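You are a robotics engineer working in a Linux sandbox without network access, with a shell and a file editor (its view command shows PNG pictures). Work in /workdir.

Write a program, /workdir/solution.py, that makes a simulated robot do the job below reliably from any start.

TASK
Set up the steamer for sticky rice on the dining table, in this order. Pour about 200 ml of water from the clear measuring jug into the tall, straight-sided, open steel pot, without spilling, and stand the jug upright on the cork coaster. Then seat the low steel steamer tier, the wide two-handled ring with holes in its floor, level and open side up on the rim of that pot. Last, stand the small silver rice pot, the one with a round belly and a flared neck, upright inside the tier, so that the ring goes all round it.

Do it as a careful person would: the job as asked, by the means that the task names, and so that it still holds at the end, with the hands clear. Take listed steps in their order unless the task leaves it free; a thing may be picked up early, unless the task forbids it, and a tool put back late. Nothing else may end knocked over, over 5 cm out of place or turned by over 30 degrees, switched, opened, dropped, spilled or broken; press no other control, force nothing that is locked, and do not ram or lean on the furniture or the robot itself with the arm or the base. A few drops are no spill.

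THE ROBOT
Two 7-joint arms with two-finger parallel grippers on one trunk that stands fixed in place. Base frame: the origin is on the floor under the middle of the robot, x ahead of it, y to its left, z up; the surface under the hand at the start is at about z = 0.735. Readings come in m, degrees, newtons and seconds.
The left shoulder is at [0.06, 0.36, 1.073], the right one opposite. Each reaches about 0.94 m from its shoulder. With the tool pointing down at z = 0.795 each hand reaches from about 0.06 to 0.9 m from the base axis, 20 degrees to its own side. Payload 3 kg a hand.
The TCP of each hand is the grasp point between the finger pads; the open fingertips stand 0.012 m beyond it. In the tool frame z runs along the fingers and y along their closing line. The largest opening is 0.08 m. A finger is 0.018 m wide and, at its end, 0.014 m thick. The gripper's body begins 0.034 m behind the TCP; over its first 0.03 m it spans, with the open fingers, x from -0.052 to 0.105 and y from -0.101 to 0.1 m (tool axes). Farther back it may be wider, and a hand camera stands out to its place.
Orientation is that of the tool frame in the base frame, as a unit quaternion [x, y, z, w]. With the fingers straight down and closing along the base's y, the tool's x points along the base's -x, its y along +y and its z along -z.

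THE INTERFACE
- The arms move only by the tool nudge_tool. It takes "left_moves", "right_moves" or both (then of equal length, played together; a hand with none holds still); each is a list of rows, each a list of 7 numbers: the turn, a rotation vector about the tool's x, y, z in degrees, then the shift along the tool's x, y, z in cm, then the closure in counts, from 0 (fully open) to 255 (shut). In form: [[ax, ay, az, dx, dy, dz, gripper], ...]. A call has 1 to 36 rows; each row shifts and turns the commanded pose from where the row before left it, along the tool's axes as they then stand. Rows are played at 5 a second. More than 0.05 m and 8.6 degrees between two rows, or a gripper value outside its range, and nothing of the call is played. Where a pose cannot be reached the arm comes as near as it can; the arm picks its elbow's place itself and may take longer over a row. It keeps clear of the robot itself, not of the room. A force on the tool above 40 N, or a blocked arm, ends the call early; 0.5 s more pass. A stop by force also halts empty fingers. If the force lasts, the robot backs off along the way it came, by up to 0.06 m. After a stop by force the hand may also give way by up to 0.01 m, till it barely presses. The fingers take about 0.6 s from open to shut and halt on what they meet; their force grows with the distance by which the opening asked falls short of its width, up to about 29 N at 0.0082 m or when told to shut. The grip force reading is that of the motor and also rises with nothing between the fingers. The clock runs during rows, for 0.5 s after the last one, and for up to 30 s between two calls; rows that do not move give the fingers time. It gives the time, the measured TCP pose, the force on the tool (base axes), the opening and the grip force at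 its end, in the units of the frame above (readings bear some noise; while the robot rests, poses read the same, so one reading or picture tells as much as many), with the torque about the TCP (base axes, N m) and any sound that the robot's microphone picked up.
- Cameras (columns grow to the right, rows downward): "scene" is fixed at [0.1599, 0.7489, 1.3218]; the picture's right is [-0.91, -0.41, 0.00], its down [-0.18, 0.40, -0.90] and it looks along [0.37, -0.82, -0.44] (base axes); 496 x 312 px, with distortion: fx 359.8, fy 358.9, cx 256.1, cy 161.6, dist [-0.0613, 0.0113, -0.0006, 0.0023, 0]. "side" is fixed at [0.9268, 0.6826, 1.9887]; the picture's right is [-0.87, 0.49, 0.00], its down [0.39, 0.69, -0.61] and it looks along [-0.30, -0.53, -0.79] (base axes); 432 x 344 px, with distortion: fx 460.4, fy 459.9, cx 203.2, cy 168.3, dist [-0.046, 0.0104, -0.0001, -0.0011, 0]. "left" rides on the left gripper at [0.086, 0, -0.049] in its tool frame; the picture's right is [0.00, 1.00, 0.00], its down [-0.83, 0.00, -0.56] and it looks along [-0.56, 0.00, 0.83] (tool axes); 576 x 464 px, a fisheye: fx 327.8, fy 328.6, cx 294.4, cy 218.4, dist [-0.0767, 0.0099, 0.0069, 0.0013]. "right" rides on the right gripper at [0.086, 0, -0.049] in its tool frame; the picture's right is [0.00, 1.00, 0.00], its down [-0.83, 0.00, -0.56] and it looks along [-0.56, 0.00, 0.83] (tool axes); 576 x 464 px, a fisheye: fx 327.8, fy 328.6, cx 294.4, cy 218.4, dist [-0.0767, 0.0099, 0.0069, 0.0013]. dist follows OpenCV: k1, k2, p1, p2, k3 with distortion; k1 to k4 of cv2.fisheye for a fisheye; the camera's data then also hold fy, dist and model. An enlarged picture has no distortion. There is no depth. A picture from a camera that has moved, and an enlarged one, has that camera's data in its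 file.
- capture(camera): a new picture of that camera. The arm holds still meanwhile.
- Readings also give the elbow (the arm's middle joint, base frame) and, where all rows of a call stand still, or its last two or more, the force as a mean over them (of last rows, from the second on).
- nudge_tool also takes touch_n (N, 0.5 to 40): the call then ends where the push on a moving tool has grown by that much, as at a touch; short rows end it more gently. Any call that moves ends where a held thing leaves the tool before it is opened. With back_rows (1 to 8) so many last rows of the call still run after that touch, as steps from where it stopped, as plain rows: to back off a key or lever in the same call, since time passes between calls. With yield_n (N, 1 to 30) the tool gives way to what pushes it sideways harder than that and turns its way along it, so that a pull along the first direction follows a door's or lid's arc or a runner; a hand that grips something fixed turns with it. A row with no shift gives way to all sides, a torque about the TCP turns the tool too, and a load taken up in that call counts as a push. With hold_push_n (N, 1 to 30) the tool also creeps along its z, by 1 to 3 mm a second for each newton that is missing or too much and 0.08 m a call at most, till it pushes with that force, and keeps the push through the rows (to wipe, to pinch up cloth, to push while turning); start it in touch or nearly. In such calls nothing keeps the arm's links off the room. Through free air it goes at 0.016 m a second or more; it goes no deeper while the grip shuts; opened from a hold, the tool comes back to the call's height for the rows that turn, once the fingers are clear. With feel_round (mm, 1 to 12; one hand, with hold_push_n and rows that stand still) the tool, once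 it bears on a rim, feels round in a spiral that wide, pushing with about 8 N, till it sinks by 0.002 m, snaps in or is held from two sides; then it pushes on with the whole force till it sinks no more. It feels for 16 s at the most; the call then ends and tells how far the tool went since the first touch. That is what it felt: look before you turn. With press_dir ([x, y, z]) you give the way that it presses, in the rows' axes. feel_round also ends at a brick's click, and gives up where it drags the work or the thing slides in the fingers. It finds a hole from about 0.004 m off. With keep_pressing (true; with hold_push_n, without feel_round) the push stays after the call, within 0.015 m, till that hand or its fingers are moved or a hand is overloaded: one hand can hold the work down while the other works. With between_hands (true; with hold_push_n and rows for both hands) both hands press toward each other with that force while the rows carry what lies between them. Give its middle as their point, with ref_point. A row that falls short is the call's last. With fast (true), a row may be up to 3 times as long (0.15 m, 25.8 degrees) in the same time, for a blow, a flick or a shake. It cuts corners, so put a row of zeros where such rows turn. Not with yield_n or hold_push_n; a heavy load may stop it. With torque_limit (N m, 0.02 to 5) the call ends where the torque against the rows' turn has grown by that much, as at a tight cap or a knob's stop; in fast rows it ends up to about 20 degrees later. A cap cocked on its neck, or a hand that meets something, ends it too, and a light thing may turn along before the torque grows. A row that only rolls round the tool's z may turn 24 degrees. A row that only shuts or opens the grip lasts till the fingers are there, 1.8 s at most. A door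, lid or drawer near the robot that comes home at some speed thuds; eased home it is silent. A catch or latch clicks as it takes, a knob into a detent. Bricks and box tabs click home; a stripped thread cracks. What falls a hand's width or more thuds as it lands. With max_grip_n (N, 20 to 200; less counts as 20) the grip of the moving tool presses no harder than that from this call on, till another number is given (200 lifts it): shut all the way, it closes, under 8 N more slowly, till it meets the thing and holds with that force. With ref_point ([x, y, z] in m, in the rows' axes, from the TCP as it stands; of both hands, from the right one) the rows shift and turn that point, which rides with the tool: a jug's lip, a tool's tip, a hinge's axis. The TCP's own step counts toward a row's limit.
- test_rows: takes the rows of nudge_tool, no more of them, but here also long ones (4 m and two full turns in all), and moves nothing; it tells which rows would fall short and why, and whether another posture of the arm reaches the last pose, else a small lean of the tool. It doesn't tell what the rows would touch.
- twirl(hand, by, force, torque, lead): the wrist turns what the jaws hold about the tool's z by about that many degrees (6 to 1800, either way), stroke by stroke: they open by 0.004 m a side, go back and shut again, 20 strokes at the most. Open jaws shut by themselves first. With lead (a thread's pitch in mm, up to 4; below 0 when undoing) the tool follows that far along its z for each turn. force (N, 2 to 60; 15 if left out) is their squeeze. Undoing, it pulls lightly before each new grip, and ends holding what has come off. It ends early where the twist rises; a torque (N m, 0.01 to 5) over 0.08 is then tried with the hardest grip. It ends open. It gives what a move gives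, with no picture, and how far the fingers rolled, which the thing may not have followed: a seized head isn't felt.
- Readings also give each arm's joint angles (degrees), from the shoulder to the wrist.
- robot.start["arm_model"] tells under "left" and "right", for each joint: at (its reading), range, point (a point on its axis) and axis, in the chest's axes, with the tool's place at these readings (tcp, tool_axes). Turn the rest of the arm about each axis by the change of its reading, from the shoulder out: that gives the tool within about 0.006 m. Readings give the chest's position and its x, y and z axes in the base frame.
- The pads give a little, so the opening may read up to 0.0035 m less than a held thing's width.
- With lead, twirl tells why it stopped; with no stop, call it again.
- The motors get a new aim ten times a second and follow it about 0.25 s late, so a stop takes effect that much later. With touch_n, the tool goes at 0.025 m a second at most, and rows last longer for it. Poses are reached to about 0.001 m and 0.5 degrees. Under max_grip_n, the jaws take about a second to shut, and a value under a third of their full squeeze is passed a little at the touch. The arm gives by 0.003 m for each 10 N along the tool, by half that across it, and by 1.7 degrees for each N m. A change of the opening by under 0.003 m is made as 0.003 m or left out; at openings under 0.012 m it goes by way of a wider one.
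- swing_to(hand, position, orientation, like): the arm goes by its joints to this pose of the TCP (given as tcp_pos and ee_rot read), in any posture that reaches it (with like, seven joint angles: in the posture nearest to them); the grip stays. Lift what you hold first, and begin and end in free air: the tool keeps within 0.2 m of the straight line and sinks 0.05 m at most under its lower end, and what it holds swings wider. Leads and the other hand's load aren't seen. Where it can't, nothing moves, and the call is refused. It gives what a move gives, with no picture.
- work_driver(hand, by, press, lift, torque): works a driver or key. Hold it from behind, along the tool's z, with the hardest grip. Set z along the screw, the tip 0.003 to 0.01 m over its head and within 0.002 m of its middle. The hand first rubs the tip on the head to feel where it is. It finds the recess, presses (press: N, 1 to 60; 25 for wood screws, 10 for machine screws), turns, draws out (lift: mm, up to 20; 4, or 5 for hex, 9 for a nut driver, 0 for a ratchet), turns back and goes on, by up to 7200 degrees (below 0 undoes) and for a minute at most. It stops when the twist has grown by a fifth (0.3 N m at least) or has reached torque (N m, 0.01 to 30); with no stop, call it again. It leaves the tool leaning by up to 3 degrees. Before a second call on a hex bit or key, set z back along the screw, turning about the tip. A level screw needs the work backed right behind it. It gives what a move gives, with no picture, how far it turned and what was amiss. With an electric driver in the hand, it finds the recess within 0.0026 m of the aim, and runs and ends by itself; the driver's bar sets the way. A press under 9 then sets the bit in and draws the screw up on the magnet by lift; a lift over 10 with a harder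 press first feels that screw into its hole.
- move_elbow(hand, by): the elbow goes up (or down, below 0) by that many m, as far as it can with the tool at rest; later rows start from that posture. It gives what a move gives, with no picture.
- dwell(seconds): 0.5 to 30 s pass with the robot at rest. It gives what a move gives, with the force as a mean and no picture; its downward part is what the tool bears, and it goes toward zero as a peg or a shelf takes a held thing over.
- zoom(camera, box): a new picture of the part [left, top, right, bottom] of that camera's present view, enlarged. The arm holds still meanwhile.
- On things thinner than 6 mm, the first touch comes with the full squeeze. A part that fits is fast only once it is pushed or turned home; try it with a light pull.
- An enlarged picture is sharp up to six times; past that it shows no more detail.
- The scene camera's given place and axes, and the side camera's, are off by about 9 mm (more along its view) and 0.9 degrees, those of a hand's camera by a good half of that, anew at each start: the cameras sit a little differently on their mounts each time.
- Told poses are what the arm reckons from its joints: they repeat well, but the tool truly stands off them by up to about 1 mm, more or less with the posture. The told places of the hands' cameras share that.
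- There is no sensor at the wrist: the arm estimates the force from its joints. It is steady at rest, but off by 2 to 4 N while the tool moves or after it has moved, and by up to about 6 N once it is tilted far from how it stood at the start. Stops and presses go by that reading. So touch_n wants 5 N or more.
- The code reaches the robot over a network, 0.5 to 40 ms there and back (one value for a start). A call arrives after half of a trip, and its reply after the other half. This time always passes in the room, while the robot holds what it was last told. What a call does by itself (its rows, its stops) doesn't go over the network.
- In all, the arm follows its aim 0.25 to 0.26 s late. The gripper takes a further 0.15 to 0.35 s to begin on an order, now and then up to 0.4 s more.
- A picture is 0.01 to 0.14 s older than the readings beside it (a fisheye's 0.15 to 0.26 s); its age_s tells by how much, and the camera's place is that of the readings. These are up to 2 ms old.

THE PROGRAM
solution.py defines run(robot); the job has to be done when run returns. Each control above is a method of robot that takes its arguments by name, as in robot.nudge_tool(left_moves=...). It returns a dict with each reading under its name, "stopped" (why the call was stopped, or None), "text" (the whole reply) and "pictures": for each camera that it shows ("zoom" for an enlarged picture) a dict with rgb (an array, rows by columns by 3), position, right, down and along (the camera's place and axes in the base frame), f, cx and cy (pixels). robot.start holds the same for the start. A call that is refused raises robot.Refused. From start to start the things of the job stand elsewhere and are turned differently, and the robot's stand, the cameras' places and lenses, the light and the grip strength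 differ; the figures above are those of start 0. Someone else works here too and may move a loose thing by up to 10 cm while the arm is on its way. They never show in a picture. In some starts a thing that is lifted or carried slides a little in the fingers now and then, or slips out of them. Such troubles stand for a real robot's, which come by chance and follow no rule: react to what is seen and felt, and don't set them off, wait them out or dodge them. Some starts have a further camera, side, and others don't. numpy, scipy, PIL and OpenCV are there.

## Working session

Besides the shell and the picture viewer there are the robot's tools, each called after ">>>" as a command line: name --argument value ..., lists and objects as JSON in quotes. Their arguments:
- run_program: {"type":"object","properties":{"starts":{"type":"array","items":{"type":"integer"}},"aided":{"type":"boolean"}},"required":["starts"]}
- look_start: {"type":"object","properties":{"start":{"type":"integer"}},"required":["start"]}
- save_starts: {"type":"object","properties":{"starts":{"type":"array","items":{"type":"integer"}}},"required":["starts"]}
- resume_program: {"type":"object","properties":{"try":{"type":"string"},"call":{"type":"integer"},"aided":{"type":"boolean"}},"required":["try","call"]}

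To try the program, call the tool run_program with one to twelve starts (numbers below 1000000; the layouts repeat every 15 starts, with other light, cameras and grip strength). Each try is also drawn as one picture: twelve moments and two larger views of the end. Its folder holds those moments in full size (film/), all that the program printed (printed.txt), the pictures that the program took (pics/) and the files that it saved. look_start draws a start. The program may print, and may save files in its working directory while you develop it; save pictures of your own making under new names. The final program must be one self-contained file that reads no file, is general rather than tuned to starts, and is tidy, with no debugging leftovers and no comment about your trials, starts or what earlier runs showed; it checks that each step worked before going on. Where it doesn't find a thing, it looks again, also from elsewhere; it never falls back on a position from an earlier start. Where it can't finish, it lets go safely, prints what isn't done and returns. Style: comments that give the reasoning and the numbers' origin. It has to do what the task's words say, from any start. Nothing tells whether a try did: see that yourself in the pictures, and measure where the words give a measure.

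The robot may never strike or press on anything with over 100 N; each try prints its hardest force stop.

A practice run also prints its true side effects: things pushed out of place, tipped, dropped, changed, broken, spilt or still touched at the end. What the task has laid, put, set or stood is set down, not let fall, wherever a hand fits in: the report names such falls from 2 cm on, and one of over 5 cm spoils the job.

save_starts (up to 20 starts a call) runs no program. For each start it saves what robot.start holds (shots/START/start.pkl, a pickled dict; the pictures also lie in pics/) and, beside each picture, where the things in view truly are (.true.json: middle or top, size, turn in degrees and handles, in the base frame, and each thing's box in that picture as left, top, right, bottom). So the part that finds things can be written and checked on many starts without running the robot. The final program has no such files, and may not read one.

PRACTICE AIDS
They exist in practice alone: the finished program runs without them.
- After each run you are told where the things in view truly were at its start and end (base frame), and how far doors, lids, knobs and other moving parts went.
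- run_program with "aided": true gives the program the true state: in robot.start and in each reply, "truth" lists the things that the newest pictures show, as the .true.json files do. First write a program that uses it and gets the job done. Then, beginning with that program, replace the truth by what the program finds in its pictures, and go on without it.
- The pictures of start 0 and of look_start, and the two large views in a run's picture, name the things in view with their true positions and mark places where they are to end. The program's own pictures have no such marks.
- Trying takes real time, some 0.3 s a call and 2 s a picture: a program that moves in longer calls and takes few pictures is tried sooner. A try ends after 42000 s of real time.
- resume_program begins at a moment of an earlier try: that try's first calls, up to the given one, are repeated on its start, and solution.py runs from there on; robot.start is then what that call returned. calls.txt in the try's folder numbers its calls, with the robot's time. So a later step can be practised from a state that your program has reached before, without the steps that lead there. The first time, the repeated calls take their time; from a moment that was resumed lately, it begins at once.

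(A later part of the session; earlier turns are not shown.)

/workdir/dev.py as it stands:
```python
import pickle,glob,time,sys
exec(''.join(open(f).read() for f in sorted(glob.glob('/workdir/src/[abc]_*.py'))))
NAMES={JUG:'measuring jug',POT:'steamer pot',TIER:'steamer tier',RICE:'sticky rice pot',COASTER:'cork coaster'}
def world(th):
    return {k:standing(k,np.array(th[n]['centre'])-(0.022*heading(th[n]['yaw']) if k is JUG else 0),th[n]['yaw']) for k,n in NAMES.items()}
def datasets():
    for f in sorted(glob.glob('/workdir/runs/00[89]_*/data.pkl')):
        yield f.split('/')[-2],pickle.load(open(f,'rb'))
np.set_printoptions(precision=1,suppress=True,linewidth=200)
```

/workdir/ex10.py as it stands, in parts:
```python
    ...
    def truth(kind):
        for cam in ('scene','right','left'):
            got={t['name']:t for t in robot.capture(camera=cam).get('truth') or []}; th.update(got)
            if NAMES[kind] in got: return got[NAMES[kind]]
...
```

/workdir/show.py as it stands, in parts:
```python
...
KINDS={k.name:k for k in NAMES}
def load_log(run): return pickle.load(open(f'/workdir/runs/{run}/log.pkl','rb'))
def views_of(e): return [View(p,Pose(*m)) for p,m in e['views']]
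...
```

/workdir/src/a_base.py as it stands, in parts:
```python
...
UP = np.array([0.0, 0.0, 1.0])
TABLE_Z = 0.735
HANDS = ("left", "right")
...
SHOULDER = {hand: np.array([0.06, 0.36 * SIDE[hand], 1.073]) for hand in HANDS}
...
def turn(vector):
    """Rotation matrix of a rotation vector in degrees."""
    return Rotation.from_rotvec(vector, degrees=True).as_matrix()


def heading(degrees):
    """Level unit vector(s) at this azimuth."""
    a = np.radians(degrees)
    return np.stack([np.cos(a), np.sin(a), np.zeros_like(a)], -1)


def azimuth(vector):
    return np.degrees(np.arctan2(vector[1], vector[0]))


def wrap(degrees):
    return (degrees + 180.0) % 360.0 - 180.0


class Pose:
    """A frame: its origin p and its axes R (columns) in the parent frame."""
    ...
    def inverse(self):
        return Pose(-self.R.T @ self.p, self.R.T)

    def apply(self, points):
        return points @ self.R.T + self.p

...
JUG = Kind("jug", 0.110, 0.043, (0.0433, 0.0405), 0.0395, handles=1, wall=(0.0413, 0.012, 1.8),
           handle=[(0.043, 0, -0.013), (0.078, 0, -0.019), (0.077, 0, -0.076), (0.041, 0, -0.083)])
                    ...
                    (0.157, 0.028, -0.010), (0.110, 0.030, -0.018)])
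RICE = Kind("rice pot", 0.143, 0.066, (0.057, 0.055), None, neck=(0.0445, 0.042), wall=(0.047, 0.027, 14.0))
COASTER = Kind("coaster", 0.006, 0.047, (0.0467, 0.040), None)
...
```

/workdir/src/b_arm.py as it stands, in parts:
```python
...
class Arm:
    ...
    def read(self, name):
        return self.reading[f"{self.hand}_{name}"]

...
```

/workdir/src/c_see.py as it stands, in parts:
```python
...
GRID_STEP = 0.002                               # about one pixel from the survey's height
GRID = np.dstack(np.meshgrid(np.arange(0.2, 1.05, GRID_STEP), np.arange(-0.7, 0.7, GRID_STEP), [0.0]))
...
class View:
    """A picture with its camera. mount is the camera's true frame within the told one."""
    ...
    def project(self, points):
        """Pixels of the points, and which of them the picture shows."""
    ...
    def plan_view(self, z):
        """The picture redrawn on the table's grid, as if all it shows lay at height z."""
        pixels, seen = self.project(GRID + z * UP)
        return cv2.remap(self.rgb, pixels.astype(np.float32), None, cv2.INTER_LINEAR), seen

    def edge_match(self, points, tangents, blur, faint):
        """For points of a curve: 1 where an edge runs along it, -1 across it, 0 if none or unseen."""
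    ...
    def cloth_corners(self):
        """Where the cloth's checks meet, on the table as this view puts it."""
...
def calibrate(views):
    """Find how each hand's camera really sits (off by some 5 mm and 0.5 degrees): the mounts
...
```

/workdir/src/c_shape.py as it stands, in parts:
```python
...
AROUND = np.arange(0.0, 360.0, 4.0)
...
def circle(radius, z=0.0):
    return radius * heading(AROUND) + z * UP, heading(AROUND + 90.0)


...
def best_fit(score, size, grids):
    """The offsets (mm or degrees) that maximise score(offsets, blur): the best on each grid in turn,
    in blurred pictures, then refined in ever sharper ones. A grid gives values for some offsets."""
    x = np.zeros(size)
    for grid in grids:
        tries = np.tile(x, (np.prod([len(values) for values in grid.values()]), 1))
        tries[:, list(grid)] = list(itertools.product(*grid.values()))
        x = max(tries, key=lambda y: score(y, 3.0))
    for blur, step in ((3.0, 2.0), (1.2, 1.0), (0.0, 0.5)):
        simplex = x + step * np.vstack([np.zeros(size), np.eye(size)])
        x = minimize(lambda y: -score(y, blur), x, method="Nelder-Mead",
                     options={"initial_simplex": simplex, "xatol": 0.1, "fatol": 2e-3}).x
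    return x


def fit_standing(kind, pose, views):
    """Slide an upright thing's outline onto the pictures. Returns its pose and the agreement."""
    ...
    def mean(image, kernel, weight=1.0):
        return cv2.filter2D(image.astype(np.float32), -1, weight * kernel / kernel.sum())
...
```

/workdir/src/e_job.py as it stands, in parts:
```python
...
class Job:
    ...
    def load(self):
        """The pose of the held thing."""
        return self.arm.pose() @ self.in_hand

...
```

```bash
cd /workdir && cat > t13.py <<'E'
from show import *
import json,os
def pic(f):
    d=json.load(open(f)); d['rgb']=cv2.imread(f[:-5]+'.png')[:,:,::-1].copy(); return d
def pics(run):
    fs=sorted(f for f in glob.glob(f'/workdir/runs/{run}/pics/*.json') if f.endswith(('left.json','right.json')))
    return [(os.path.basename(f)[:3],'left' if 'left' in os.path.basename(f) else 'right',pic(f)) for f in fs]
if __name__=='__main__':
  for run in sys.argv[1:]:
    P=pics(run); S=P[:10]
    M=calibrate([(h,View(p)) for _,h,p in S])
    print(run,{h:(1000*m.p,np.round(Rotation.from_matrix(m.R).as_rotvec(degrees=True),2).tolist()) for h,m in M.items()})
    C=[View(p,M[h]).cloth_corners() for _,h,p in P]
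    for k,(n,h,p) in enumerate(P):
        ref=np.vstack([c for j,c in enumerate(C[:10]) if j!=k]); c=C[k]
        if not len(c): continue
        D=np.linalg.norm(c[:,None]-ref,axis=2); r=[]
        for i in range(len(c)):
            m=D[i]<0.02
            if m.any(): r.append(c[i]-np.median(ref[m],0))
        if not r: continue
        r=1000*np.array(r)
        print(n,h,np.round(p['position'],2).tolist(),'pitch %.0f'%np.degrees(np.arccos(-p['along'][2])),len(c),len(r),'mean',r.mean(0)[:2],'rms %.1f'%np.sqrt((r**2).sum(1).mean()))
E
python t13.py 022_start36
```

```text
022_start36 {'left': (array([-2.8,  0.4, 16.4]), [0.67, 0.95, -0.79]), 'right': (array([ 4.4,  9.6, -0.5]), [0.37, -0.07, 0.01])}
000 left [0.44, 0.23, 1.31] pitch 34 40 39 mean [-0.9 -1.2] rms 2.1
000 right [0.45, -0.23, 1.23] pitch 34 72 68 mean [ 0.4 -0.2] rms 0.9
006 left [0.62, 0.24, 1.22] pitch 34 46 39 mean [ 0.2 -1. ] rms 1.2
010 left [0.51, 0.07, 1.22] pitch 34 36 36 mean [-0.9 -0.2] rms 1.7
014 left [0.5, 0.17, 1.22] pitch 0 44 44 mean [-1.3  0.1] rms 1.5
018 left [0.42, 0.45, 1.27] pitch 50 32 30 mean [ 2.  -0.7] rms 3.0
023 right [0.62, -0.24, 1.22] pitch 34 52 47 mean [1.2 0.2] rms 1.5
027 right [0.51, -0.06, 1.22] pitch 34 53 50 mean [0.1 0.4] rms 0.7
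031 right [0.5, -0.17, 1.22] pitch 0 57 56 mean [-0.9  0.8] rms 1.4
035 right [0.42, -0.45, 1.27] pitch 50 39 39 mean [0.2 0.1] rms 0.6
040 right [0.42, -0.44, 1.25] pitch 63 26 26 mean [1. 1.] rms 1.5
044 left [0.43, -0.03, 1.13] pitch 10 39 39 mean [-2.2  1. ] rms 2.5
051 left [0.54, -0.12, 0.92] pitch 34 16 16 mean [-2.3  1.6] rms 3.3
056 left [0.54, -0.12, 0.88] pitch 35 11 11 mean [-2.1  2.4] rms 3.5
063 left [0.54, -0.12, 1.1] pitch 34 23 21 mean [-3.6  0. ] rms 3.8
068 left [0.54, -0.12, 1.1] pitch 34 23 21 mean [-3.6  0. ] rms 3.8
074 right [0.42, -0.29, 1.25] pitch 57 27 25 mean [0.8 1.7] rms 2.0
076 left [0.55, 0.05, 1.11] pitch 34 27 25 mean [-2.2 -1.4] rms 2.9
081 left [0.55, 0.05, 0.91] pitch 34 17 15 mean [-1.3  2.7] rms 3.3
091 left [0.42, 0.12, 1.13] pitch 10 45 43 mean [-1.2  0.9] rms 1.8
096 left [0.42, 0.46, 1.25] pitch 68 18 18 mean [ 3.6 -4.1] rms 6.0
100 right [0.39, -0.34, 1.09] pitch 10 43 39 mean [-1.3  0.4] rms 1.4
106 right [0.31, -0.29, 0.89] pitch 34 15 14 mean [-1.8 -0.4] rms 2.2
111 right [0.31, -0.29, 0.83] pitch 34 5 5 mean [-2.2 -0.6] rms 2.7
118 right [0.31, -0.29, 1.05] pitch 34 29 25 mean [-1.   0.1] rms 1.2
122 right [0.59, 0.05, 1.05] pitch 35 13 12 mean [2.  1.5] rms 2.6
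127 right [0.6, 0.05, 1.04] pitch 34 13 12 mean [2.  1.5] rms 2.6
136 right [0.54, -0.05, 1.28] pitch 40 35 34 mean [1.8 0.5] rms 2.0
141 right [0.47, -0.3, 1.25] pitch 65 17 17 mean [1.4 1.5] rms 2.2
145 left [0.55, 0.34, 1.16] pitch 11 47 46 mean [1.1 0.8] rms 1.8
150 left [0.53, 0.42, 0.96] pitch 37 19 17 mean [2.6 3.1] rms 4.4
155 left [0.53, 0.42, 0.9] pitch 37 7 6 mean [2.5 2.9] rms 4.2
161 left [0.53, 0.42, 1.2] pitch 37 26 19 mean [ 2.7 -0.8] rms 3.3
166 left [0.67, 0.17, 1.2] pitch 36 31 23 mean [ 1.  -1.4] rms 2.1
170 left [0.68, 0.17, 1.12] pitch 32 19 15 mean [ 1.7 -1.3] rms 2.4
179 left [0.52, 0.17, 1.35] pitch 40 41 34 mean [-1.4 -1. ] rms 2.3
```

```bash
cd /workdir && cat > t14.py <<'E'
from t13 import *
def cal(views,gates=(0.025,0.005),prior=1.0,x0=None,verbose=False):
    corners = [view.cloth_corners() for _, view in views]
    which = np.concatenate([[k] * len(c) for k, c in enumerate(corners)]).astype(int)
    rays = [(c - view.told.p) @ view.told.R for c, (_, view) in zip(corners, views)]
    def mounts(x): return {hand: Pose(0.005 * m[:3], turn(0.5 * m[3:])) for hand, m in zip(HANDS, x.reshape(2, 6))}
    def on_table(x):
        mount, places = mounts(x), []
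        for ray, (hand, view) in zip(rays, views):
            camera = view.told @ mount[hand]; way = ray @ camera.R.T
            places.append(camera.p[:2] + way[:, :2] * (TABLE_Z - camera.p[2]) / way[:, 2:])
        return np.vstack(places)
    def errors(x, i, j):
        places = on_table(x); return np.concatenate([(places[i] - places[j]).ravel() / 0.001, prior*x])
    x = np.zeros(12)
    for gate in gates:
        places = on_table(x); close = np.linalg.norm(places[:, None] - places, axis=2) < gate
        i, j = np.nonzero(close & (which[:, None] < which))
        x = least_squares(errors, x, args=(i, j), loss="soft_l1").x
        e=errors(x,i,j)[:-12]
        if verbose: print('  gate',gate,len(i),'rms %.2f med %.2f'%(np.sqrt((e**2).mean()),np.median(np.abs(e))),np.round(x*np.tile([5,5,5,.5,.5,.5],2),2).tolist())
    return mounts(x)
if __name__=='__main__':
  for run in sys.argv[1:]:
    P=pics(run); print(run)
    cal([(h,View(p)) for _,h,p in P[:10]],(0.025,0.005,0.005,0.01,0.005),verbose=True)
    print(' all'); cal([(h,View(p)) for _,h,p in P],(0.025,0.01,0.005),verbose=True)
E
python t14.py 022_start36 022_start56 022_start33
```

```text
022_start36
  gate 0.025 947 rms 1.19 med 0.72 [-3.49, 0.4, 16.57, 0.68, 1.01, -0.75, 4.56, 9.6, -0.42, 0.37, -0.08, 0.0]
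  gate 0.005 978 rms 1.19 med 0.73 [-2.79, 0.39, 16.38, 0.67, 0.95, -0.79, 4.41, 9.55, -0.54, 0.37, -0.07, 0.01]
  gate 0.005 978 rms 1.19 med 0.73 [-2.79, 0.39, 16.38, 0.67, 0.95, -0.79, 4.41, 9.55, -0.54, 0.37, -0.07, 0.01]
  gate 0.01 981 rms 1.20 med 0.73 [-2.72, 0.19, 16.4, 0.65, 0.94, -0.8, 4.42, 9.56, -0.54, 0.37, -0.07, 0.01]
  gate 0.005 978 rms 1.19 med 0.73 [-2.79, 0.39, 16.38, 0.67, 0.95, -0.79, 4.41, 9.55, -0.54, 0.37, -0.07, 0.01]
 all
  gate 0.025 6429 rms 1.92 med 1.07 [-1.59, -0.54, 13.84, 0.5, 0.77, -0.57, 3.84, 8.88, -1.86, 0.37, -0.05, 0.19]
  gate 0.01 6641 rms 1.74 med 1.08 [-1.83, -0.63, 13.93, 0.5, 0.81, -0.57, 3.78, 8.99, -1.89, 0.38, -0.04, 0.18]
  gate 0.005 6430 rms 1.56 med 1.04 [-1.83, -0.9, 13.93, 0.45, 0.81, -0.55, 3.81, 8.99, -1.88, 0.38, -0.04, 0.18]
022_start56
  gate 0.025 819 rms 0.36 med 0.22 [3.96, 7.96, 7.69, 0.06, 0.62, 0.15, -0.87, -1.42, -2.83, -0.07, 0.01, 0.37]
  gate 0.005 840 rms 0.36 med 0.22 [3.88, 7.96, 7.66, 0.06, 0.63, 0.15, -0.86, -1.41, -2.84, -0.06, 0.01, 0.37]
  gate 0.005 840 rms 0.36 med 0.22 [3.88, 7.96, 7.66, 0.06, 0.63, 0.15, -0.86, -1.41, -2.84, -0.06, 0.01, 0.37]
  gate 0.01 840 rms 0.36 med 0.22 [3.88, 7.96, 7.66, 0.06, 0.63, 0.15, -0.86, -1.41, -2.84, -0.06, 0.01, 0.37]
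  gate 0.005 840 rms 0.36 med 0.22 [3.88, 7.96, 7.66, 0.06, 0.63, 0.15, -0.86, -1.41, -2.84, -0.06, 0.01, 0.37]
 all
  gate 0.025 11004 rms 0.69 med 0.22 [3.45, 7.02, 7.48, -0.04, 0.64, 0.15, -0.92, -0.91, -3.09, -0.02, -0.01, 0.35]
  gate 0.01 11949 rms 0.39 med 0.23 [3.47, 7.05, 7.46, -0.03, 0.63, 0.14, -0.95, -0.92, -3.08, -0.01, -0.0, 0.35]
  gate 0.005 11949 rms 0.39 med 0.23 [3.47, 7.05, 7.46, -0.03, 0.63, 0.14, -0.95, -0.92, -3.08, -0.01, -0.0, 0.35]
022_start33
  gate 0.025 788 rms 0.63 med 0.43 [-0.98, 6.29, 9.63, 0.44, 0.05, -0.11, -1.91, -1.22, -2.05, 0.21, -0.17, 0.41]
  gate 0.005 788 rms 0.63 med 0.43 [-0.98, 6.29, 9.63, 0.44, 0.05, -0.11, -1.91, -1.22, -2.05, 0.21, -0.17, 0.41]
  gate 0.005 788 rms 0.63 med 0.43 [-0.98, 6.29, 9.63, 0.44, 0.05, -0.11, -1.91, -1.22, -2.05, 0.21, -0.17, 0.41]
  gate 0.01 788 rms 0.63 med 0.43 [-0.98, 6.29, 9.63, 0.44, 0.05, -0.11, -1.91, -1.22, -2.05, 0.21, -0.17, 0.41]
  gate 0.005 788 rms 0.63 med 0.43 [-0.98, 6.29, 9.63, 0.44, 0.05, -0.11, -1.91, -1.22, -2.05, 0.21, -0.17, 0.41]
 all
  gate 0.025 6041 rms 0.61 med 0.38 [-2.39, 6.87, 10.0, 0.49, 0.18, -0.09, -1.59, -2.36, -2.15, 0.06, -0.22, 0.41]
  gate 0.01 6041 rms 0.61 med 0.38 [-2.39, 6.87, 10.0, 0.49, 0.18, -0.09, -1.59, -2.36, -2.15, 0.06, -0.22, 0.41]
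  gate 0.005 6041 rms 0.61 med 0.38 [-2.39, 6.87, 10.0, 0.49, 0.18, -0.09, -1.59, -2.36, -2.15, 0.06, -0.22, 0.41]
```

```bash
cd /workdir && cat > t15.py <<'E'
from t13 import *
def cal2(views,extra):
    corners = [view.cloth_corners() for _, view in views]
    which = np.concatenate([[k] * len(c) for k, c in enumerate(corners)]).astype(int)
    rays = [(c - view.told.p) @ view.told.R for c, (_, view) in zip(corners, views)]
    def mounts(x): return {hand: Pose(0.005 * m[:3], turn(0.5 * m[3:])) for hand, m in zip(HANDS, x[:12].reshape(2, 6))}
    def on_table(x):
        mount, places = mounts(x), []
        for ray, (hand, view) in zip(rays, views):
            k=HANDS.index(hand)
            if 'f' in extra:
                off=np.hypot(ray[:,0],ray[:,1]); a=np.arctan2(off,ray[:,2]); a=a*(1+0.01*x[12+k])
                ray=np.column_stack([ray[:,:2]*(np.sin(a)/off)[:,None],np.cos(a)])
            camera = view.told @ mount[hand]
            if 'base' in extra:
                b=x[15+6*k:21+6*k]; camera=Pose(SHOULDER[hand]+0.001*b[:3],turn(0.1*b[3:]))@Pose(-SHOULDER[hand])@camera
            way = ray @ camera.R.T
            places.append(camera.p[:2] + way[:, :2] * (TABLE_Z+(0.003*x[14] if 'z' in extra else 0) - camera.p[2]) / way[:, 2:])
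        return np.vstack(places)
    def errors(x, i, j):
        places = on_table(x); return np.concatenate([(places[i] - places[j]).ravel() / 0.001, x])
    x = np.zeros(27)
    for gate in (0.025,0.008,0.005):
        places = on_table(x); close = np.linalg.norm(places[:, None] - places, axis=2) < gate
        i, j = np.nonzero(close & (which[:, None] < which))
        x = least_squares(errors, x, args=(i, j), loss="soft_l1").x
    e=errors(x,i,j)[:-27]
    print('  ',extra,len(i),'rms %.2f med %.2f'%(np.sqrt((e**2).mean()),np.median(np.abs(e))),np.round(x[:12]*np.tile([5,5,5,.5,.5,.5],2),2).tolist(),np.round(x[12:],2).tolist() if extra else '')
for run in sys.argv[1:]:
    P=pics(run); print(run)
    V=[(h,View(p)) for _,h,p in P[:10]]
    for ex in ([],['f'],['z'],['base']): cal2(V,ex)
E
python t15.py 022_start36 022_start33 022_start61; cat runs/022_start36/pics/000_left.json; echo; cat runs/022_start33/pics/000_left.json;echo; cat runs/022_start56/pics/000_left.json
```

```text
022_start36
   [] 978 rms 1.19 med 0.73 [-2.79, 0.39, 16.38, 0.67, 0.95, -0.79, 4.41, 9.55, -0.54, 0.37, -0.07, 0.01] 
   ['f'] 980 rms 1.18 med 0.73 [-1.89, 0.61, 12.88, 0.69, 0.84, -0.8, 4.15, 9.88, -2.73, 0.4, -0.04, 0.01] [-0.62, -0.36, 0.0, 0.0, 0.0, 0.0, 0.0, 0.0, 0.0, 0.0, 0.0, 0.0, 0.0, 0.0, 0.0]
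   ['z'] 981 rms 0.87 med 0.56 [-3.04, -0.62, 14.57, 0.41, 0.94, -0.78, 3.9, 9.79, -2.0, 0.24, 0.01, -0.02] [-0.0, 0.0, 1.14, 0.0, 0.0, 0.0, 0.0, 0.0, 0.0, 0.0, 0.0, 0.0, 0.0, 0.0, 0.0]
   ['base'] 981 rms 0.58 med 0.31 [-2.89, -1.09, 14.19, 0.39, 0.88, -0.74, 4.54, 10.42, -2.31, 0.32, -0.1, 0.08] [0.0, 0.0, -0.0, -0.18, 1.22, -4.36, -0.37, -1.82, -0.77, 0.18, -1.22, 0.29, -0.64, 1.49, 0.4]
022_start33
   [] 788 rms 0.63 med 0.43 [-0.98, 6.29, 9.63, 0.44, 0.05, -0.11, -1.91, -1.22, -2.05, 0.21, -0.17, 0.41] 
   ['f'] 788 rms 0.62 med 0.42 [-0.56, 6.56, 7.17, 0.46, 0.0, -0.11, -2.02, -1.22, -2.61, 0.21, -0.16, 0.41] [-0.42, -0.1, 0.0, 0.0, 0.0, 0.0, 0.0, 0.0, 0.0, 0.0, 0.0, 0.0, 0.0, 0.0, 0.0]
   ['z'] 788 rms 0.58 med 0.39 [-0.98, 6.07, 10.08, 0.47, 0.06, -0.13, -1.79, -1.15, -1.67, 0.25, -0.19, 0.42] [-0.0, 0.0, -0.34, 0.0, 0.0, 0.0, 0.0, 0.0, 0.0, 0.0, 0.0, 0.0, 0.0, 0.0, 0.0]
   ['base'] 788 rms 0.42 med 0.26 [-0.97, 6.59, 9.43, 0.47, 0.09, -0.18, -1.09, -1.17, -0.83, 0.29, -0.25, 0.4] [0.0, 0.0, -0.0, -0.28, -0.01, -0.1, 1.35, -1.1, -0.28, 0.28, 0.01, -0.48, 1.71, -1.18, -0.06]
022_start61
   [] 828 rms 0.45 med 0.29 [-1.1, 0.37, -14.91, -0.21, 0.1, -0.24, -4.02, -3.24, -12.43, -0.09, -0.27, -0.56] 
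   ['f'] 828 rms 0.44 med 0.29 [-1.2, 0.32, -14.2, -0.21, 0.11, -0.24, -4.08, -3.14, -13.64, -0.09, -0.26, -0.56] [0.11, -0.19, 0.0, 0.0, 0.0, 0.0, 0.0, 0.0, 0.0, 0.0, 0.0, 0.0, 0.0, 0.0, 0.0]
   ['z'] 828 rms 0.45 med 0.29 [-1.1, 0.37, -14.9, -0.21, 0.1, -0.24, -4.02, -3.24, -12.42, -0.09, -0.27, -0.56] [0.0, 0.0, -0.01, 0.0, 0.0, 0.0, 0.0, 0.0, 0.0, 0.0, 0.0, 0.0, 0.0, 0.0, 0.0]
   ['base'] 828 rms 0.41 med 0.27 [-1.42, 0.39, -14.74, -0.2, 0.15, -0.26, -4.06, -3.37, -12.61, -0.11, -0.26, -0.56] [0.0, 0.0, 0.0, -0.37, 0.26, -0.59, -0.14, -0.98, -0.46, 0.37, -0.26, 0.13, -0.01, 0.31, -0.02]
{"position": [0.4393, 0.226, 1.3061], "right": [0.0051, 1.0, -0.0067], "down": [0.8279, -0.0005, 0.5608], "along": [0.5608, -0.0084, -0.8279], "f": 327.8, "cx": 294.4, "cy": 218.4, "fy": 328.6, "dist": [-0.0767, 0.0099, 0.0069, 0.0013], "model": "fisheye", "age_s": 0.173}
{"position": [0.4478, 0.1672, 1.2168], "right": [-0.0031, 1.0, -0.0017], "down": [0.828, 0.0036, 0.5608], "along": [0.5608, 0.0004, -0.828], "f": 327.8, "cx": 294.4, "cy": 218.4, "fy": 328.6, "dist": [-0.0767, 0.0099, 0.0069, 0.0013], "model": "fisheye", "age_s": 0.19}
{"position": [0.3745, 0.2986, 1.2927], "right": [-0.0001, 1.0, 0.001], "down": [0.8265, -0.0005, 0.5629], "along": [0.5629, 0.0009, -0.8265], "f": 327.8, "cx": 294.4, "cy": 218.4, "fy": 328.6, "dist": [-0.0767, 0.0099, 0.0069, 0.0013], "model": "fisheye", "age_s": 0.179}
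```

```bash
cd /workdir && cat runs/022_start36/pics/045_zoom.json; echo; cat runs/022_start36/pics/040_right.json; echo; cat > t16.py <<'E'
from t13 import *
import show
def corners_far(self,far):
        colour, seen = self.plan_view(TABLE_Z)
        seen &= np.linalg.norm(GRID + TABLE_Z * UP - self.camera.p, axis=2) < far
        grey = colour[..., 1] / (colour[..., 0] + 10)
        smooth = cv2.GaussianBlur(grey, (0, 0), 3)
        saddle = cv2.Sobel(smooth, -1, 1, 1) ** 2 - cv2.Sobel(smooth, -1, 2, 0) * cv2.Sobel(smooth, -1, 0, 2)
        peaks = (saddle == cv2.dilate(saddle, np.ones((15, 15)))) & (saddle > 2e-3)
        peaks &= cv2.erode(seen.astype(np.uint8), np.ones((21, 21)), borderValue=0) > 0
        found = np.argwhere(peaks)[:, None, ::-1].astype(np.float32)
        if not len(found): return np.zeros((0, 3))
        found = cv2.cornerSubPix(grey, np.ascontiguousarray(found), (5, 5), (-1, -1),(cv2.TERM_CRITERIA_COUNT, 10, 0))[:, 0]
        patches = [cv2.getRectSubPix(grey, (15, 15), tuple(map(float, c))) for c in found]
        true = [np.corrcoef(p.ravel(), p[::-1, ::-1].ravel())[0, 1] > 0.95 for p in patches]
        return GRID[0, 0] + TABLE_Z * UP + GRID_STEP * np.pad(found[true], ((0, 0), (0, 1)))
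def register(view,known,far,sp=0.002,sr=0.3):
    c=corners_far(view,far)
    i,j=np.nonzero(np.linalg.norm(c[:,None]-known,axis=2)<0.02)
    rays=(c[i]-view.camera.p)@view.camera.R
    def fix(x): return Pose(sp*x[:3],turn(sr*x[3:]))
    def errors(x):
        cam=view.camera@fix(x); way=rays@cam.R.T
        pl=cam.p[:2]+way[:,:2]*(TABLE_Z-cam.p[2])/way[:,2:]
        return np.concatenate([(pl-known[j,:2]).ravel()/0.002,x])
    return fix(least_squares(errors,np.zeros(6),loss='soft_l1').x),len(c)
def terr(kind,pose,truth):
    t=truth[NAMES[kind]]; c=pose.apply(np.array([0,0,-kind.height/2]))
    tc=np.array(t['centre'])-(0.022*heading(t['yaw']) if kind is JUG else 0)
    return 1000*(c-tc)[:2]
if __name__=='__main__':
  R=[]
  for run in sorted(glob.glob('runs/022*')+glob.glob('runs/014*')):
    run=run.split('/')[1]; P=pics(run); S=P[:10]
    M=calibrate([(h,View(p)) for _,h,p in S]); known=np.vstack([View(p,M[h]).cloth_corners() for _,h,p in S])
    L=load_log(run); cache={}; rows=[]
    for i,e in enumerate(L):
        if e['tag']!='stand' or not e['views'] or e['kind'] not in ('pot','tier') or e['a']<0.2: continue
        k=KINDS[e['kind']]; zp=e['views'][-1][0]
        n,h,p=min(P,key=lambda q:np.linalg.norm(np.array(q[2]['position'])-zp['position']))
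        if n not in cache: cache[n]=[register(View(p,M[h]),known,far) for far in (0.75,0.95)]
        row=[]
        for fx in [Pose((0,0,0))]+[c[0] for c in cache[n]]:
            pose,a=fit_standing(k,Pose(*e['pose']),[View(zp,M[h]@fx)]); row.append(np.linalg.norm(terr(k,pose,e['truth'])))
        rows.append(row)
    rows=np.array(rows); R.append(rows); print(run,len(rows),'mean',rows.mean(0),'max',rows.max(0),[(c[0][1],c[1][1]) for c in cache.values()],flush=True)
  R=np.vstack(R); print(np.round(R.mean(0),2).tolist(),R.max(0),np.percentile(R,95,axis=0))
E
timeout 570 python t16.py
```

```text
{"position": [0.4197, -0.4428, 1.2472], "right": [-0.9296, 0.3686, -0.0039], "down": [0.1642, 0.4237, 0.8908], "along": [0.3299, 0.8275, -0.4543], "f": 603.8, "cx": 128.0, "cy": 583.9, "age_s": 0.203}
{"position": [0.4195, -0.4428, 1.2473], "right": [-0.9297, 0.3684, -0.004], "down": [0.1641, 0.4237, 0.8908], "along": [0.3298, 0.8275, -0.4543], "f": 327.8, "cx": 294.4, "cy": 218.4, "fy": 328.6, "dist": [-0.0767, 0.0099, 0.0069, 0.0013], "model": "fisheye", "age_s": 0.185}
014_start30 8 mean [1.  1.3 1.5] max [1.7 2.1 2.7] [(14, 38), (22, 31)]
014_start31 8 mean [1.9 2.1 2.5] max [2.7 3.2 4.8] [(12, 37), (24, 33)]
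014_start32 14 mean [1.7 1.3 1.9] max [2.5 1.7 2.9] [(13, 39), (13, 39), (22, 28)]
014_start33 8 mean [1.1 1.  1. ] max [2.4 2.2 2.4] [(16, 35)]
014_start34 11 mean [3.2 2.4 2.3] max [4.9 3.1 3.1] [(16, 28), (15, 25), (22, 29)]
014_start35 8 mean [1.9 1.6 1.6] max [2.4 2.3 2.3] [(11, 38), (28, 38)]
014_start36 7 mean [10.7  2.4  3. ] max [12.7  2.8  4.3] [(15, 39)]
014_start37 8 mean [1.4 1.1 0.9] max [1.8 1.4 1.4] [(10, 40), (22, 29), (24, 34)]
014_start38 9 mean [1.9 1.9 1.8] max [3.5 2.5 2.3] [(18, 39), (20, 25)]
014_start39 9 mean [1.4 1.6 1.6] max [3.6 4.1 4. ] [(15, 35), (22, 29), (24, 33)]
014_start40 11 mean [2.  3.6 3.4] max [4.4 7.2 6.7] [(18, 40), (18, 42), (34, 51), (25, 31)]
014_start41 9 mean [1.2 1.4 1.5] max [1.4 1.6 1.7] [(16, 34), (19, 25), (15, 20)]
022_start33 11 mean [1.7 1.5 1.6] max [3.3 2.7 2.8] [(16, 34), (13, 38), (25, 34)]
022_start36 11 mean [8.9 2.4 2.5] max [13.6  3.4  4.3] [(18, 39), (17, 21)]
022_start55 9 mean [1.9 1.3 1.5] max [2.3 1.8 2.2] [(18, 40), (35, 48), (24, 32)]
022_start56 6 mean [1.6 1.2 1.1] max [2.  1.5 1.5] [(13, 29), (22, 28)]
022_start57 8 mean [1.9 2.2 2.4] max [2.4 3.4 3.8] [(9, 39), (21, 30)]
022_start58 20 mean [1.9 1.9 2.6] max [2.9 3.3 4.8] [(16, 42), (13, 42), (13, 43), (13, 42), (14, 43), (21, 29)]
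022_start59 9 mean [2.4 1.7 1.6] max [3.1 2.6 2.8] [(13, 28), (20, 26)]
022_start61 8 mean [1.9 1.9 1.8] max [3.5 3.9 3.9] [(12, 35), (24, 34)]
022_start62 8 mean [2.3 2.  2.3] max [3.9 3.5 4.3] [(15, 39), (22, 29)]
022_start64 9 mean [1.7 1.6 1.6] max [2.2 1.8 1.9] [(14, 29), (22, 27)]
022_start65 9 mean [1.9 1.6 1.8] max [2.4 2.2 2.7] [(10, 40), (31, 50), (19, 26)]
022_start67 10 mean [2.3 1.8 2. ] max [3.4 2.8 3.3] [(16, 41), (29, 41), (25, 35)]
[2.47, 1.8, 1.96] [13.6  7.2  6.7] [8.6 3.3 4. ]
```

```bash
cd /workdir && cat > t17.py <<'E'
from t16 import *
R=[]
for run in ['014_start40','014_start36','022_start36','022_start57','014_start31','014_start34','014_start39','022_start58','022_start62']:
    P=pics(run); S=P[:10]
    M=calibrate([(h,View(p)) for _,h,p in S]); known=np.vstack([View(p,M[h]).cloth_corners() for _,h,p in S])
    L=load_log(run); cache={}; rows=[]
    for i,e in enumerate(L):
        if e['tag']!='stand' or not e['views'] or e['kind'] not in ('pot','tier') or e['a']<0.2: continue
        k=KINDS[e['kind']]; zp=e['views'][-1][0]
        n,h,p=min(P,key=lambda q:np.linalg.norm(np.array(q[2]['position'])-zp['position']))
        if n not in cache: cache[n]=[register(View(p,M[h]),known,0.75,*a) for a in ((0.002,0.3),(0.001,0.15),(0.0005,0.15),(1e-5,0.15),(0.001,0.07))]
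        row=[]
        for fx in [Pose((0,0,0))]+[c[0] for c in cache[n]]:
            pose,a=fit_standing(k,Pose(*e['pose']),[View(zp,M[h]@fx)]); row.append(np.linalg.norm(terr(k,pose,e['truth'])))
        rows.append(row)
    rows=np.array(rows); R.append(rows); print(run,len(rows),'mean',rows.mean(0),'max',rows.max(0),flush=True)
R=np.vstack(R); print(np.round(R.mean(0),2).tolist(),R.max(0),np.percentile(R,95,axis=0))
E
timeout 570 python t17.py
```

```text
014_start40 11 mean [2.  3.6 3.4 3.4 3.3 3.3] max [4.4 7.2 7.1 7.1 7.2 6.7]
014_start36 7 mean [10.7  2.4  2.6  2.6  3.   3. ] max [12.7  2.8  3.2  3.   3.3  4.2]
022_start36 11 mean [8.9 2.4 2.5 2.6 2.9 2.5] max [13.6  3.4  3.6  3.4  3.4  4.1]
022_start57 8 mean [1.9 2.2 2.  2.  1.9 1.9] max [2.4 3.4 2.5 2.5 2.5 2.5]
014_start31 8 mean [1.9 2.1 2.1 2.1 2.1 2. ] max [2.7 3.2 3.1 3.2 3.2 3.1]
014_start34 11 mean [3.2 2.4 2.4 2.5 2.6 2.4] max [4.9 3.1 3.1 3.1 3.3 3.2]
014_start39 9 mean [1.4 1.6 1.6 1.6 1.6 1.3] max [3.6 4.1 3.7 3.6 3.6 1.6]
022_start58 20 mean [1.9 1.9 1.8 1.9 2.  1.8] max [2.9 3.3 3.1 3.2 3.2 3. ]
022_start62 8 mean [2.3 2.  2.  1.9 2.  2. ] max [3.9 3.5 3.3 3.3 3.3 3.3]
[3.57, 2.27, 2.24, 2.28, 2.35, 2.22] [13.6  7.2  7.1  7.1  7.2  6.7] [12.3  4.2  4.   4.   4.   4.2]
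```

```bash
cd /workdir && cat > t18.py <<'E'
from show import *
S=[]
for run in sorted(glob.glob('runs/022_start*')):
    if '36' in run: continue
    for e in load_log(run.split('/')[1]):
        if e['kind']=='rice pot' and e['tag']=='stand' and e['views'] and e['a']>0.28:
            for v in views_of(e):
                P=fit_standing(RICE,Pose(*e['pose']),[v])[0]
                if np.linalg.norm(P.p-e['pose'][0])<0.004 and np.hypot(*(v.camera.p-P.p)[:2])>0.1: S.append((v,P))
print(len(S))
def belly(eye,r,d,k):
    # spheroid with radius r, vertical half axis k*r
    sc=np.array([1,1,k]); c=-d*UP; e=(eye-c)/sc; D=np.linalg.norm(e); n=e/D
    a=np.cross(n,UP); a/=np.linalg.norm(a); b=np.cross(n,a)
    t=np.radians(AROUND)[:,None]; rad=np.cos(t)*a+np.sin(t)*b
    p=n*r*r/D+r*np.sqrt(1-(r/D)**2)*rad; tg=(-np.sin(t)*a+np.cos(t)*b)*sc
    p=p*sc+c; m=(p[:,2]<-0.06)&(p[:,2]>-0.13)
    return p[m],tg[m]
rs=np.arange(0.062,0.0701,0.001)
for k in (0.8,0.9,1.0):
  print(k,'    ',1000*rs)
  for d in np.arange(0.082,0.1001,0.002):
    row=[]
    for r in rs:
        m=[]
        for v,P in S:
            p,t=belly(P.inverse().apply(v.camera.p),r,d,k); a,s=v.edge_match(P.apply(p),t,0.0,8.0); m.append(a.sum()/max(s.sum(),20))
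        row.append(100*np.mean(m))
    print('%.3f'%d,np.round(row))
E
python t18.py
```

```text
76
0.8      [62. 63. 64. 65. 66. 67. 68. 69. 70.]
0.082 [ 4.  4.  6. 11. 18. 23. 22. 15.  8.]
0.084 [ 4.  5.  6. 10. 15. 19. 20. 17. 12.]
0.086 [ 5.  6.  7. 10. 14. 16. 17. 18. 15.]
0.088 [ 5.  5.  6.  9. 13. 14. 13. 14. 16.]
0.090 [ 5.  5.  6.  8. 12. 13. 11. 11. 16.]
0.092 [ 4.  4.  5.  7. 10. 11. 10. 12. 21.]
0.094 [ 4.  4.  5.  7. 10. 11. 12. 20. 21.]
0.096 [ 3.  4.  5.  7. 10. 15. 20. 20. 13.]
0.098 [ 3.  4.  5.  8. 15. 20. 19. 13.  7.]
0.100 [ 3.  4.  5. 11. 18. 19. 14.  8.  5.]
0.9      [62. 63. 64. 65. 66. 67. 68. 69. 70.]
0.082 [ 5.  5.  7. 11. 19. 23. 19. 11.  6.]
0.084 [ 5.  5.  6. 10. 16. 21. 19. 13.  7.]
0.086 [ 5.  5.  6.  9. 14. 18. 19. 16. 12.]
0.088 [ 4.  5.  6.  9. 13. 15. 16. 18. 24.]
0.090 [ 4.  5.  6.  9. 12. 14. 15. 25. 32.]
0.092 [ 4.  4.  6.  9. 12. 16. 21. 27. 26.]
0.094 [ 4.  4.  5.  8. 15. 22. 23. 20. 16.]
0.096 [ 3.  4.  5. 11. 19. 22. 20. 14. 10.]
0.098 [ 3.  4.  8. 14. 18. 20. 16. 10.  8.]
0.100 [ 3.  6.  9. 14. 18. 19. 13.  9.  8.]
1.0      [62. 63. 64. 65. 66. 67. 68. 69. 70.]
0.082 [ 4.  4.  6. 11. 19. 23. 17.  9.  6.]
0.084 [ 4.  4.  6. 11. 17. 22. 18. 12. 13.]
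0.086 [ 3.  4.  5. 10. 16. 22. 22. 22. 24.]
0.088 [ 4.  4.  5.  9. 15. 21. 27. 28. 23.]
0.090 [ 3.  4.  6.  9. 16. 23. 26. 29. 22.]
0.092 [ 3.  4.  6. 11. 19. 24. 25. 26. 21.]
0.094 [ 4.  5.  8. 14. 20. 23. 22. 19. 19.]
0.096 [ 4.  5.  9. 14. 20. 23. 19. 13. 13.]
0.098 [ 4.  7.  9. 14. 20. 22. 15. 11. 11.]
0.100 [ 5.  7. 10. 14. 20. 20. 14. 10.  9.]
```

```bash
cd /workdir && python - <<'E'
from show import *
e=load_log('022_start56')[34]; print(e['truth']['sticky rice pot'])
v=views_of(e)[1]; P=Pose(*e['pose'])
# rectify onto the vertical plane through the axis facing the camera is not exact; just enlarge
c=v.project(P.p-0.07*UP)[0]; im=v.rgb[int(c[1])-150:int(c[1])+150,int(c[0])-150:int(c[0])+150]
cv2.imwrite('v/a.png',cv2.resize(im,None,fx=3,fy=3,interpolation=cv2.INTER_CUBIC)[::-1,::-1,::-1])
E
sed -i 's/^rs=np.arange.*/rs=np.arange(0.067,0.0751,0.001)/; s/for k in (0.8,0.9,1.0)/for k in (0.75,0.8,0.85,0.9)/; s/np.arange(0.082,0.1001,0.002)/np.arange(0.086,0.0951,0.002)/' t18.py && python t18.py
```

```text
{'name': 'sticky rice pot', 'centre': [0.684, 0.385, 0.806], 'size': [0.132, 0.126, 0.143], 'yaw': 167.0, 'tilt': 0, 'foot_top_z': [0.735, 0.878]}
76
0.75      [67. 68. 69. 70. 71. 72. 73. 74. 75.]
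0.086 [16. 15. 17. 17. 13.  7.  5.  8. 10.]
0.088 [14. 12. 12. 15. 17. 14. 12. 11.  9.]
0.090 [12. 10.  9. 11. 16. 22. 21. 12.  6.]
0.092 [11.  9.  8. 12. 18. 21. 19. 14.  8.]
0.094 [10.  8. 11. 18. 17. 13. 11. 12. 12.]
0.8      [67. 68. 69. 70. 71. 72. 73. 74. 75.]
0.086 [16. 17. 18. 15. 10.  6.  9. 12. 12.]
0.088 [14. 13. 14. 16. 16. 15. 15. 12.  7.]
0.090 [13. 11. 11. 16. 25. 25. 15.  7.  4.]
0.092 [11. 10. 12. 21. 25. 22. 14.  7.  2.]
0.094 [11. 12. 20. 21. 15. 12. 14. 11.  6.]
0.85      [67. 68. 69. 70. 71. 72. 73. 74. 75.]
0.086 [17. 18. 17. 13.  9. 11. 16. 13.  7.]
0.088 [15. 14. 16. 17. 20. 20. 13.  6.  4.]
0.090 [13. 12. 14. 26. 29. 18.  7.  3.  1.]
0.092 [13. 13. 21. 27. 24. 16.  7.  2.  1.]
0.094 [15. 20. 23. 18. 13. 14. 13.  7.  2.]
0.9      [67. 68. 69. 70. 71. 72. 73. 74. 75.]
0.086 [18. 19. 16. 12. 15. 19. 14.  6.  3.]
0.088 [15. 16. 18. 24. 24. 15.  6.  1.  1.]
0.090 [14. 15. 25. 32. 23.  8.  2.  1.  1.]
0.092 [16. 21. 27. 26. 19. 11.  4.  2.  1.]
0.094 [22. 23. 20. 16. 16. 15.  9.  3.  1.][ WARN:0@0.255] global loadsave.cpp:1063 imwrite_ Unsupported depth image for selected encoder is fallbacked to CV_8U.
```

View /workdir/v/a.png

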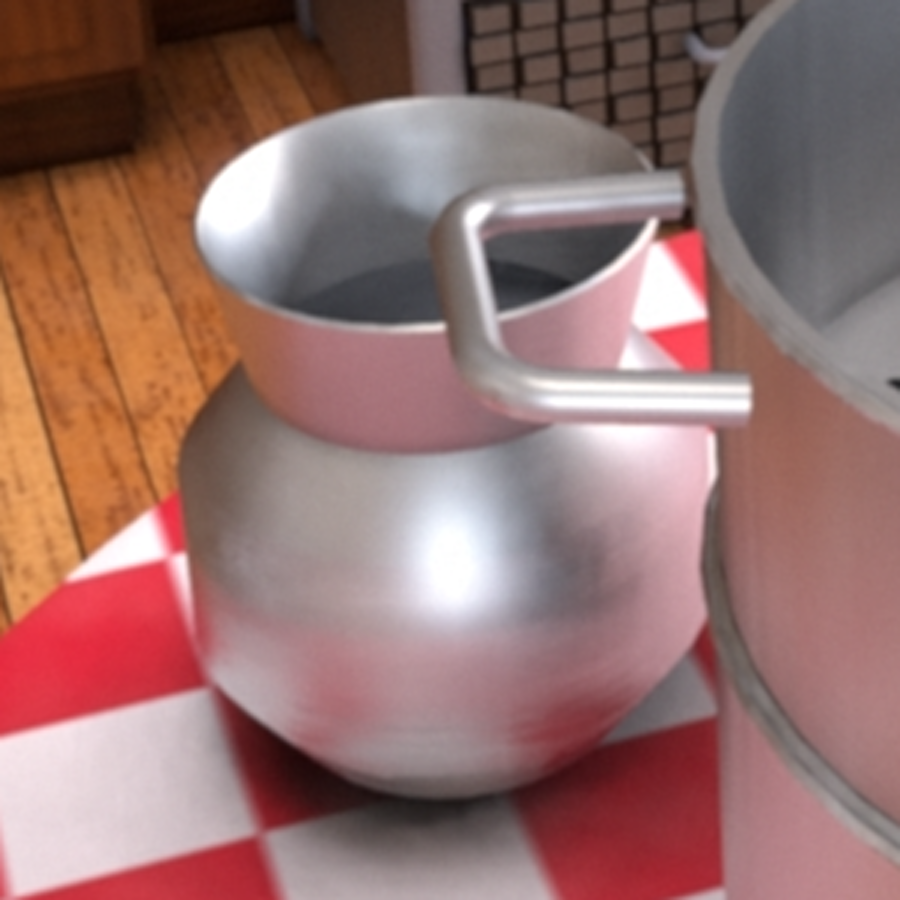

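```bash
cd /workdir && cat > t19.py <<'E'
exec(open('t18.py').read().split('def belly')[0])
def silhouette(profile,eye):
    """outline of a convex body of revolution: grazing lines of bands and arcs of creases"""
    P,T=[],[]
    prof=np.array(profile)
    az=azimuth(eye); D=np.hypot(*eye[:2]); spreads=[]
    for (r0,d0),(r1,d1) in zip(prof,prof[1:]):
        taper=(r0-r1)/(d1-d0); g=(r0+taper*(eye[2]+d0))/D
        s=np.degrees(np.arccos(np.clip(g,-1,1))); spreads.append(s)
        if abs(g)<1:
            n=int(np.hypot(r1-r0,d1-d0)/0.004)
            for sign in (-1,1):
                a=r0*heading(az+sign*s)-d0*UP; b=r1*heading(az+sign*s)-d1*UP
                P.append(np.linspace(a,b,n)); T.append(np.tile((b-a)/np.linalg.norm(b-a),(n,1)))
    spreads.append(0.0)
    off=np.abs(wrap(AROUND-az))
    for (r,d),hi,lo in zip(prof[1:],spreads,spreads[1:]):
        p,t=circle(r,-d); m=(off<hi)&(off>=lo); P.append(p[m]); T.append(t[m])
    return np.vstack(P),np.vstack(T)
def score(x,blur):
    prof=[(0.0445,0.042),*(x.reshape(-1,2)/1000)]; m=[]
    for v,P in S:
        p,t=silhouette(prof,P.inverse().apply(v.camera.p)); k=p[:,2]<-0.055
        a,s=v.edge_match(P.apply(p[k]),t[k],blur,8.0); m.append(a.sum()/max(s.sum(),20))
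    return np.mean(m)
for x0 in ([66,70,66,105,40,141],[64,66,68,95,58,118,40,141]):
  x=np.array(x0,float)
  for blur in (1.2,0.0):
    r=minimize(lambda y:-score(y,blur),x,method='Nelder-Mead',options=dict(initial_simplex=x+3*np.vstack([np.zeros(len(x)),np.eye(len(x))]),xatol=0.2,fatol=1e-3)); x=r.x; print(x,-r.fun)
E
timeout 570 python t19.py
```

```text
76
[ 66.2  68.2  66.  113.   46.2 141.1] 0.3495793628308251
[ 66.3  68.1  66.  112.8  46.4 141.1] 0.45065618775452176
[ 66.3  68.3  65.7  94.4  66.2 112.6  46.1 141.1] 0.34965960887393926
[ 66.3  68.2  65.8  94.2  66.1 112.6  46.1 141.4] 0.4492363892652859
```

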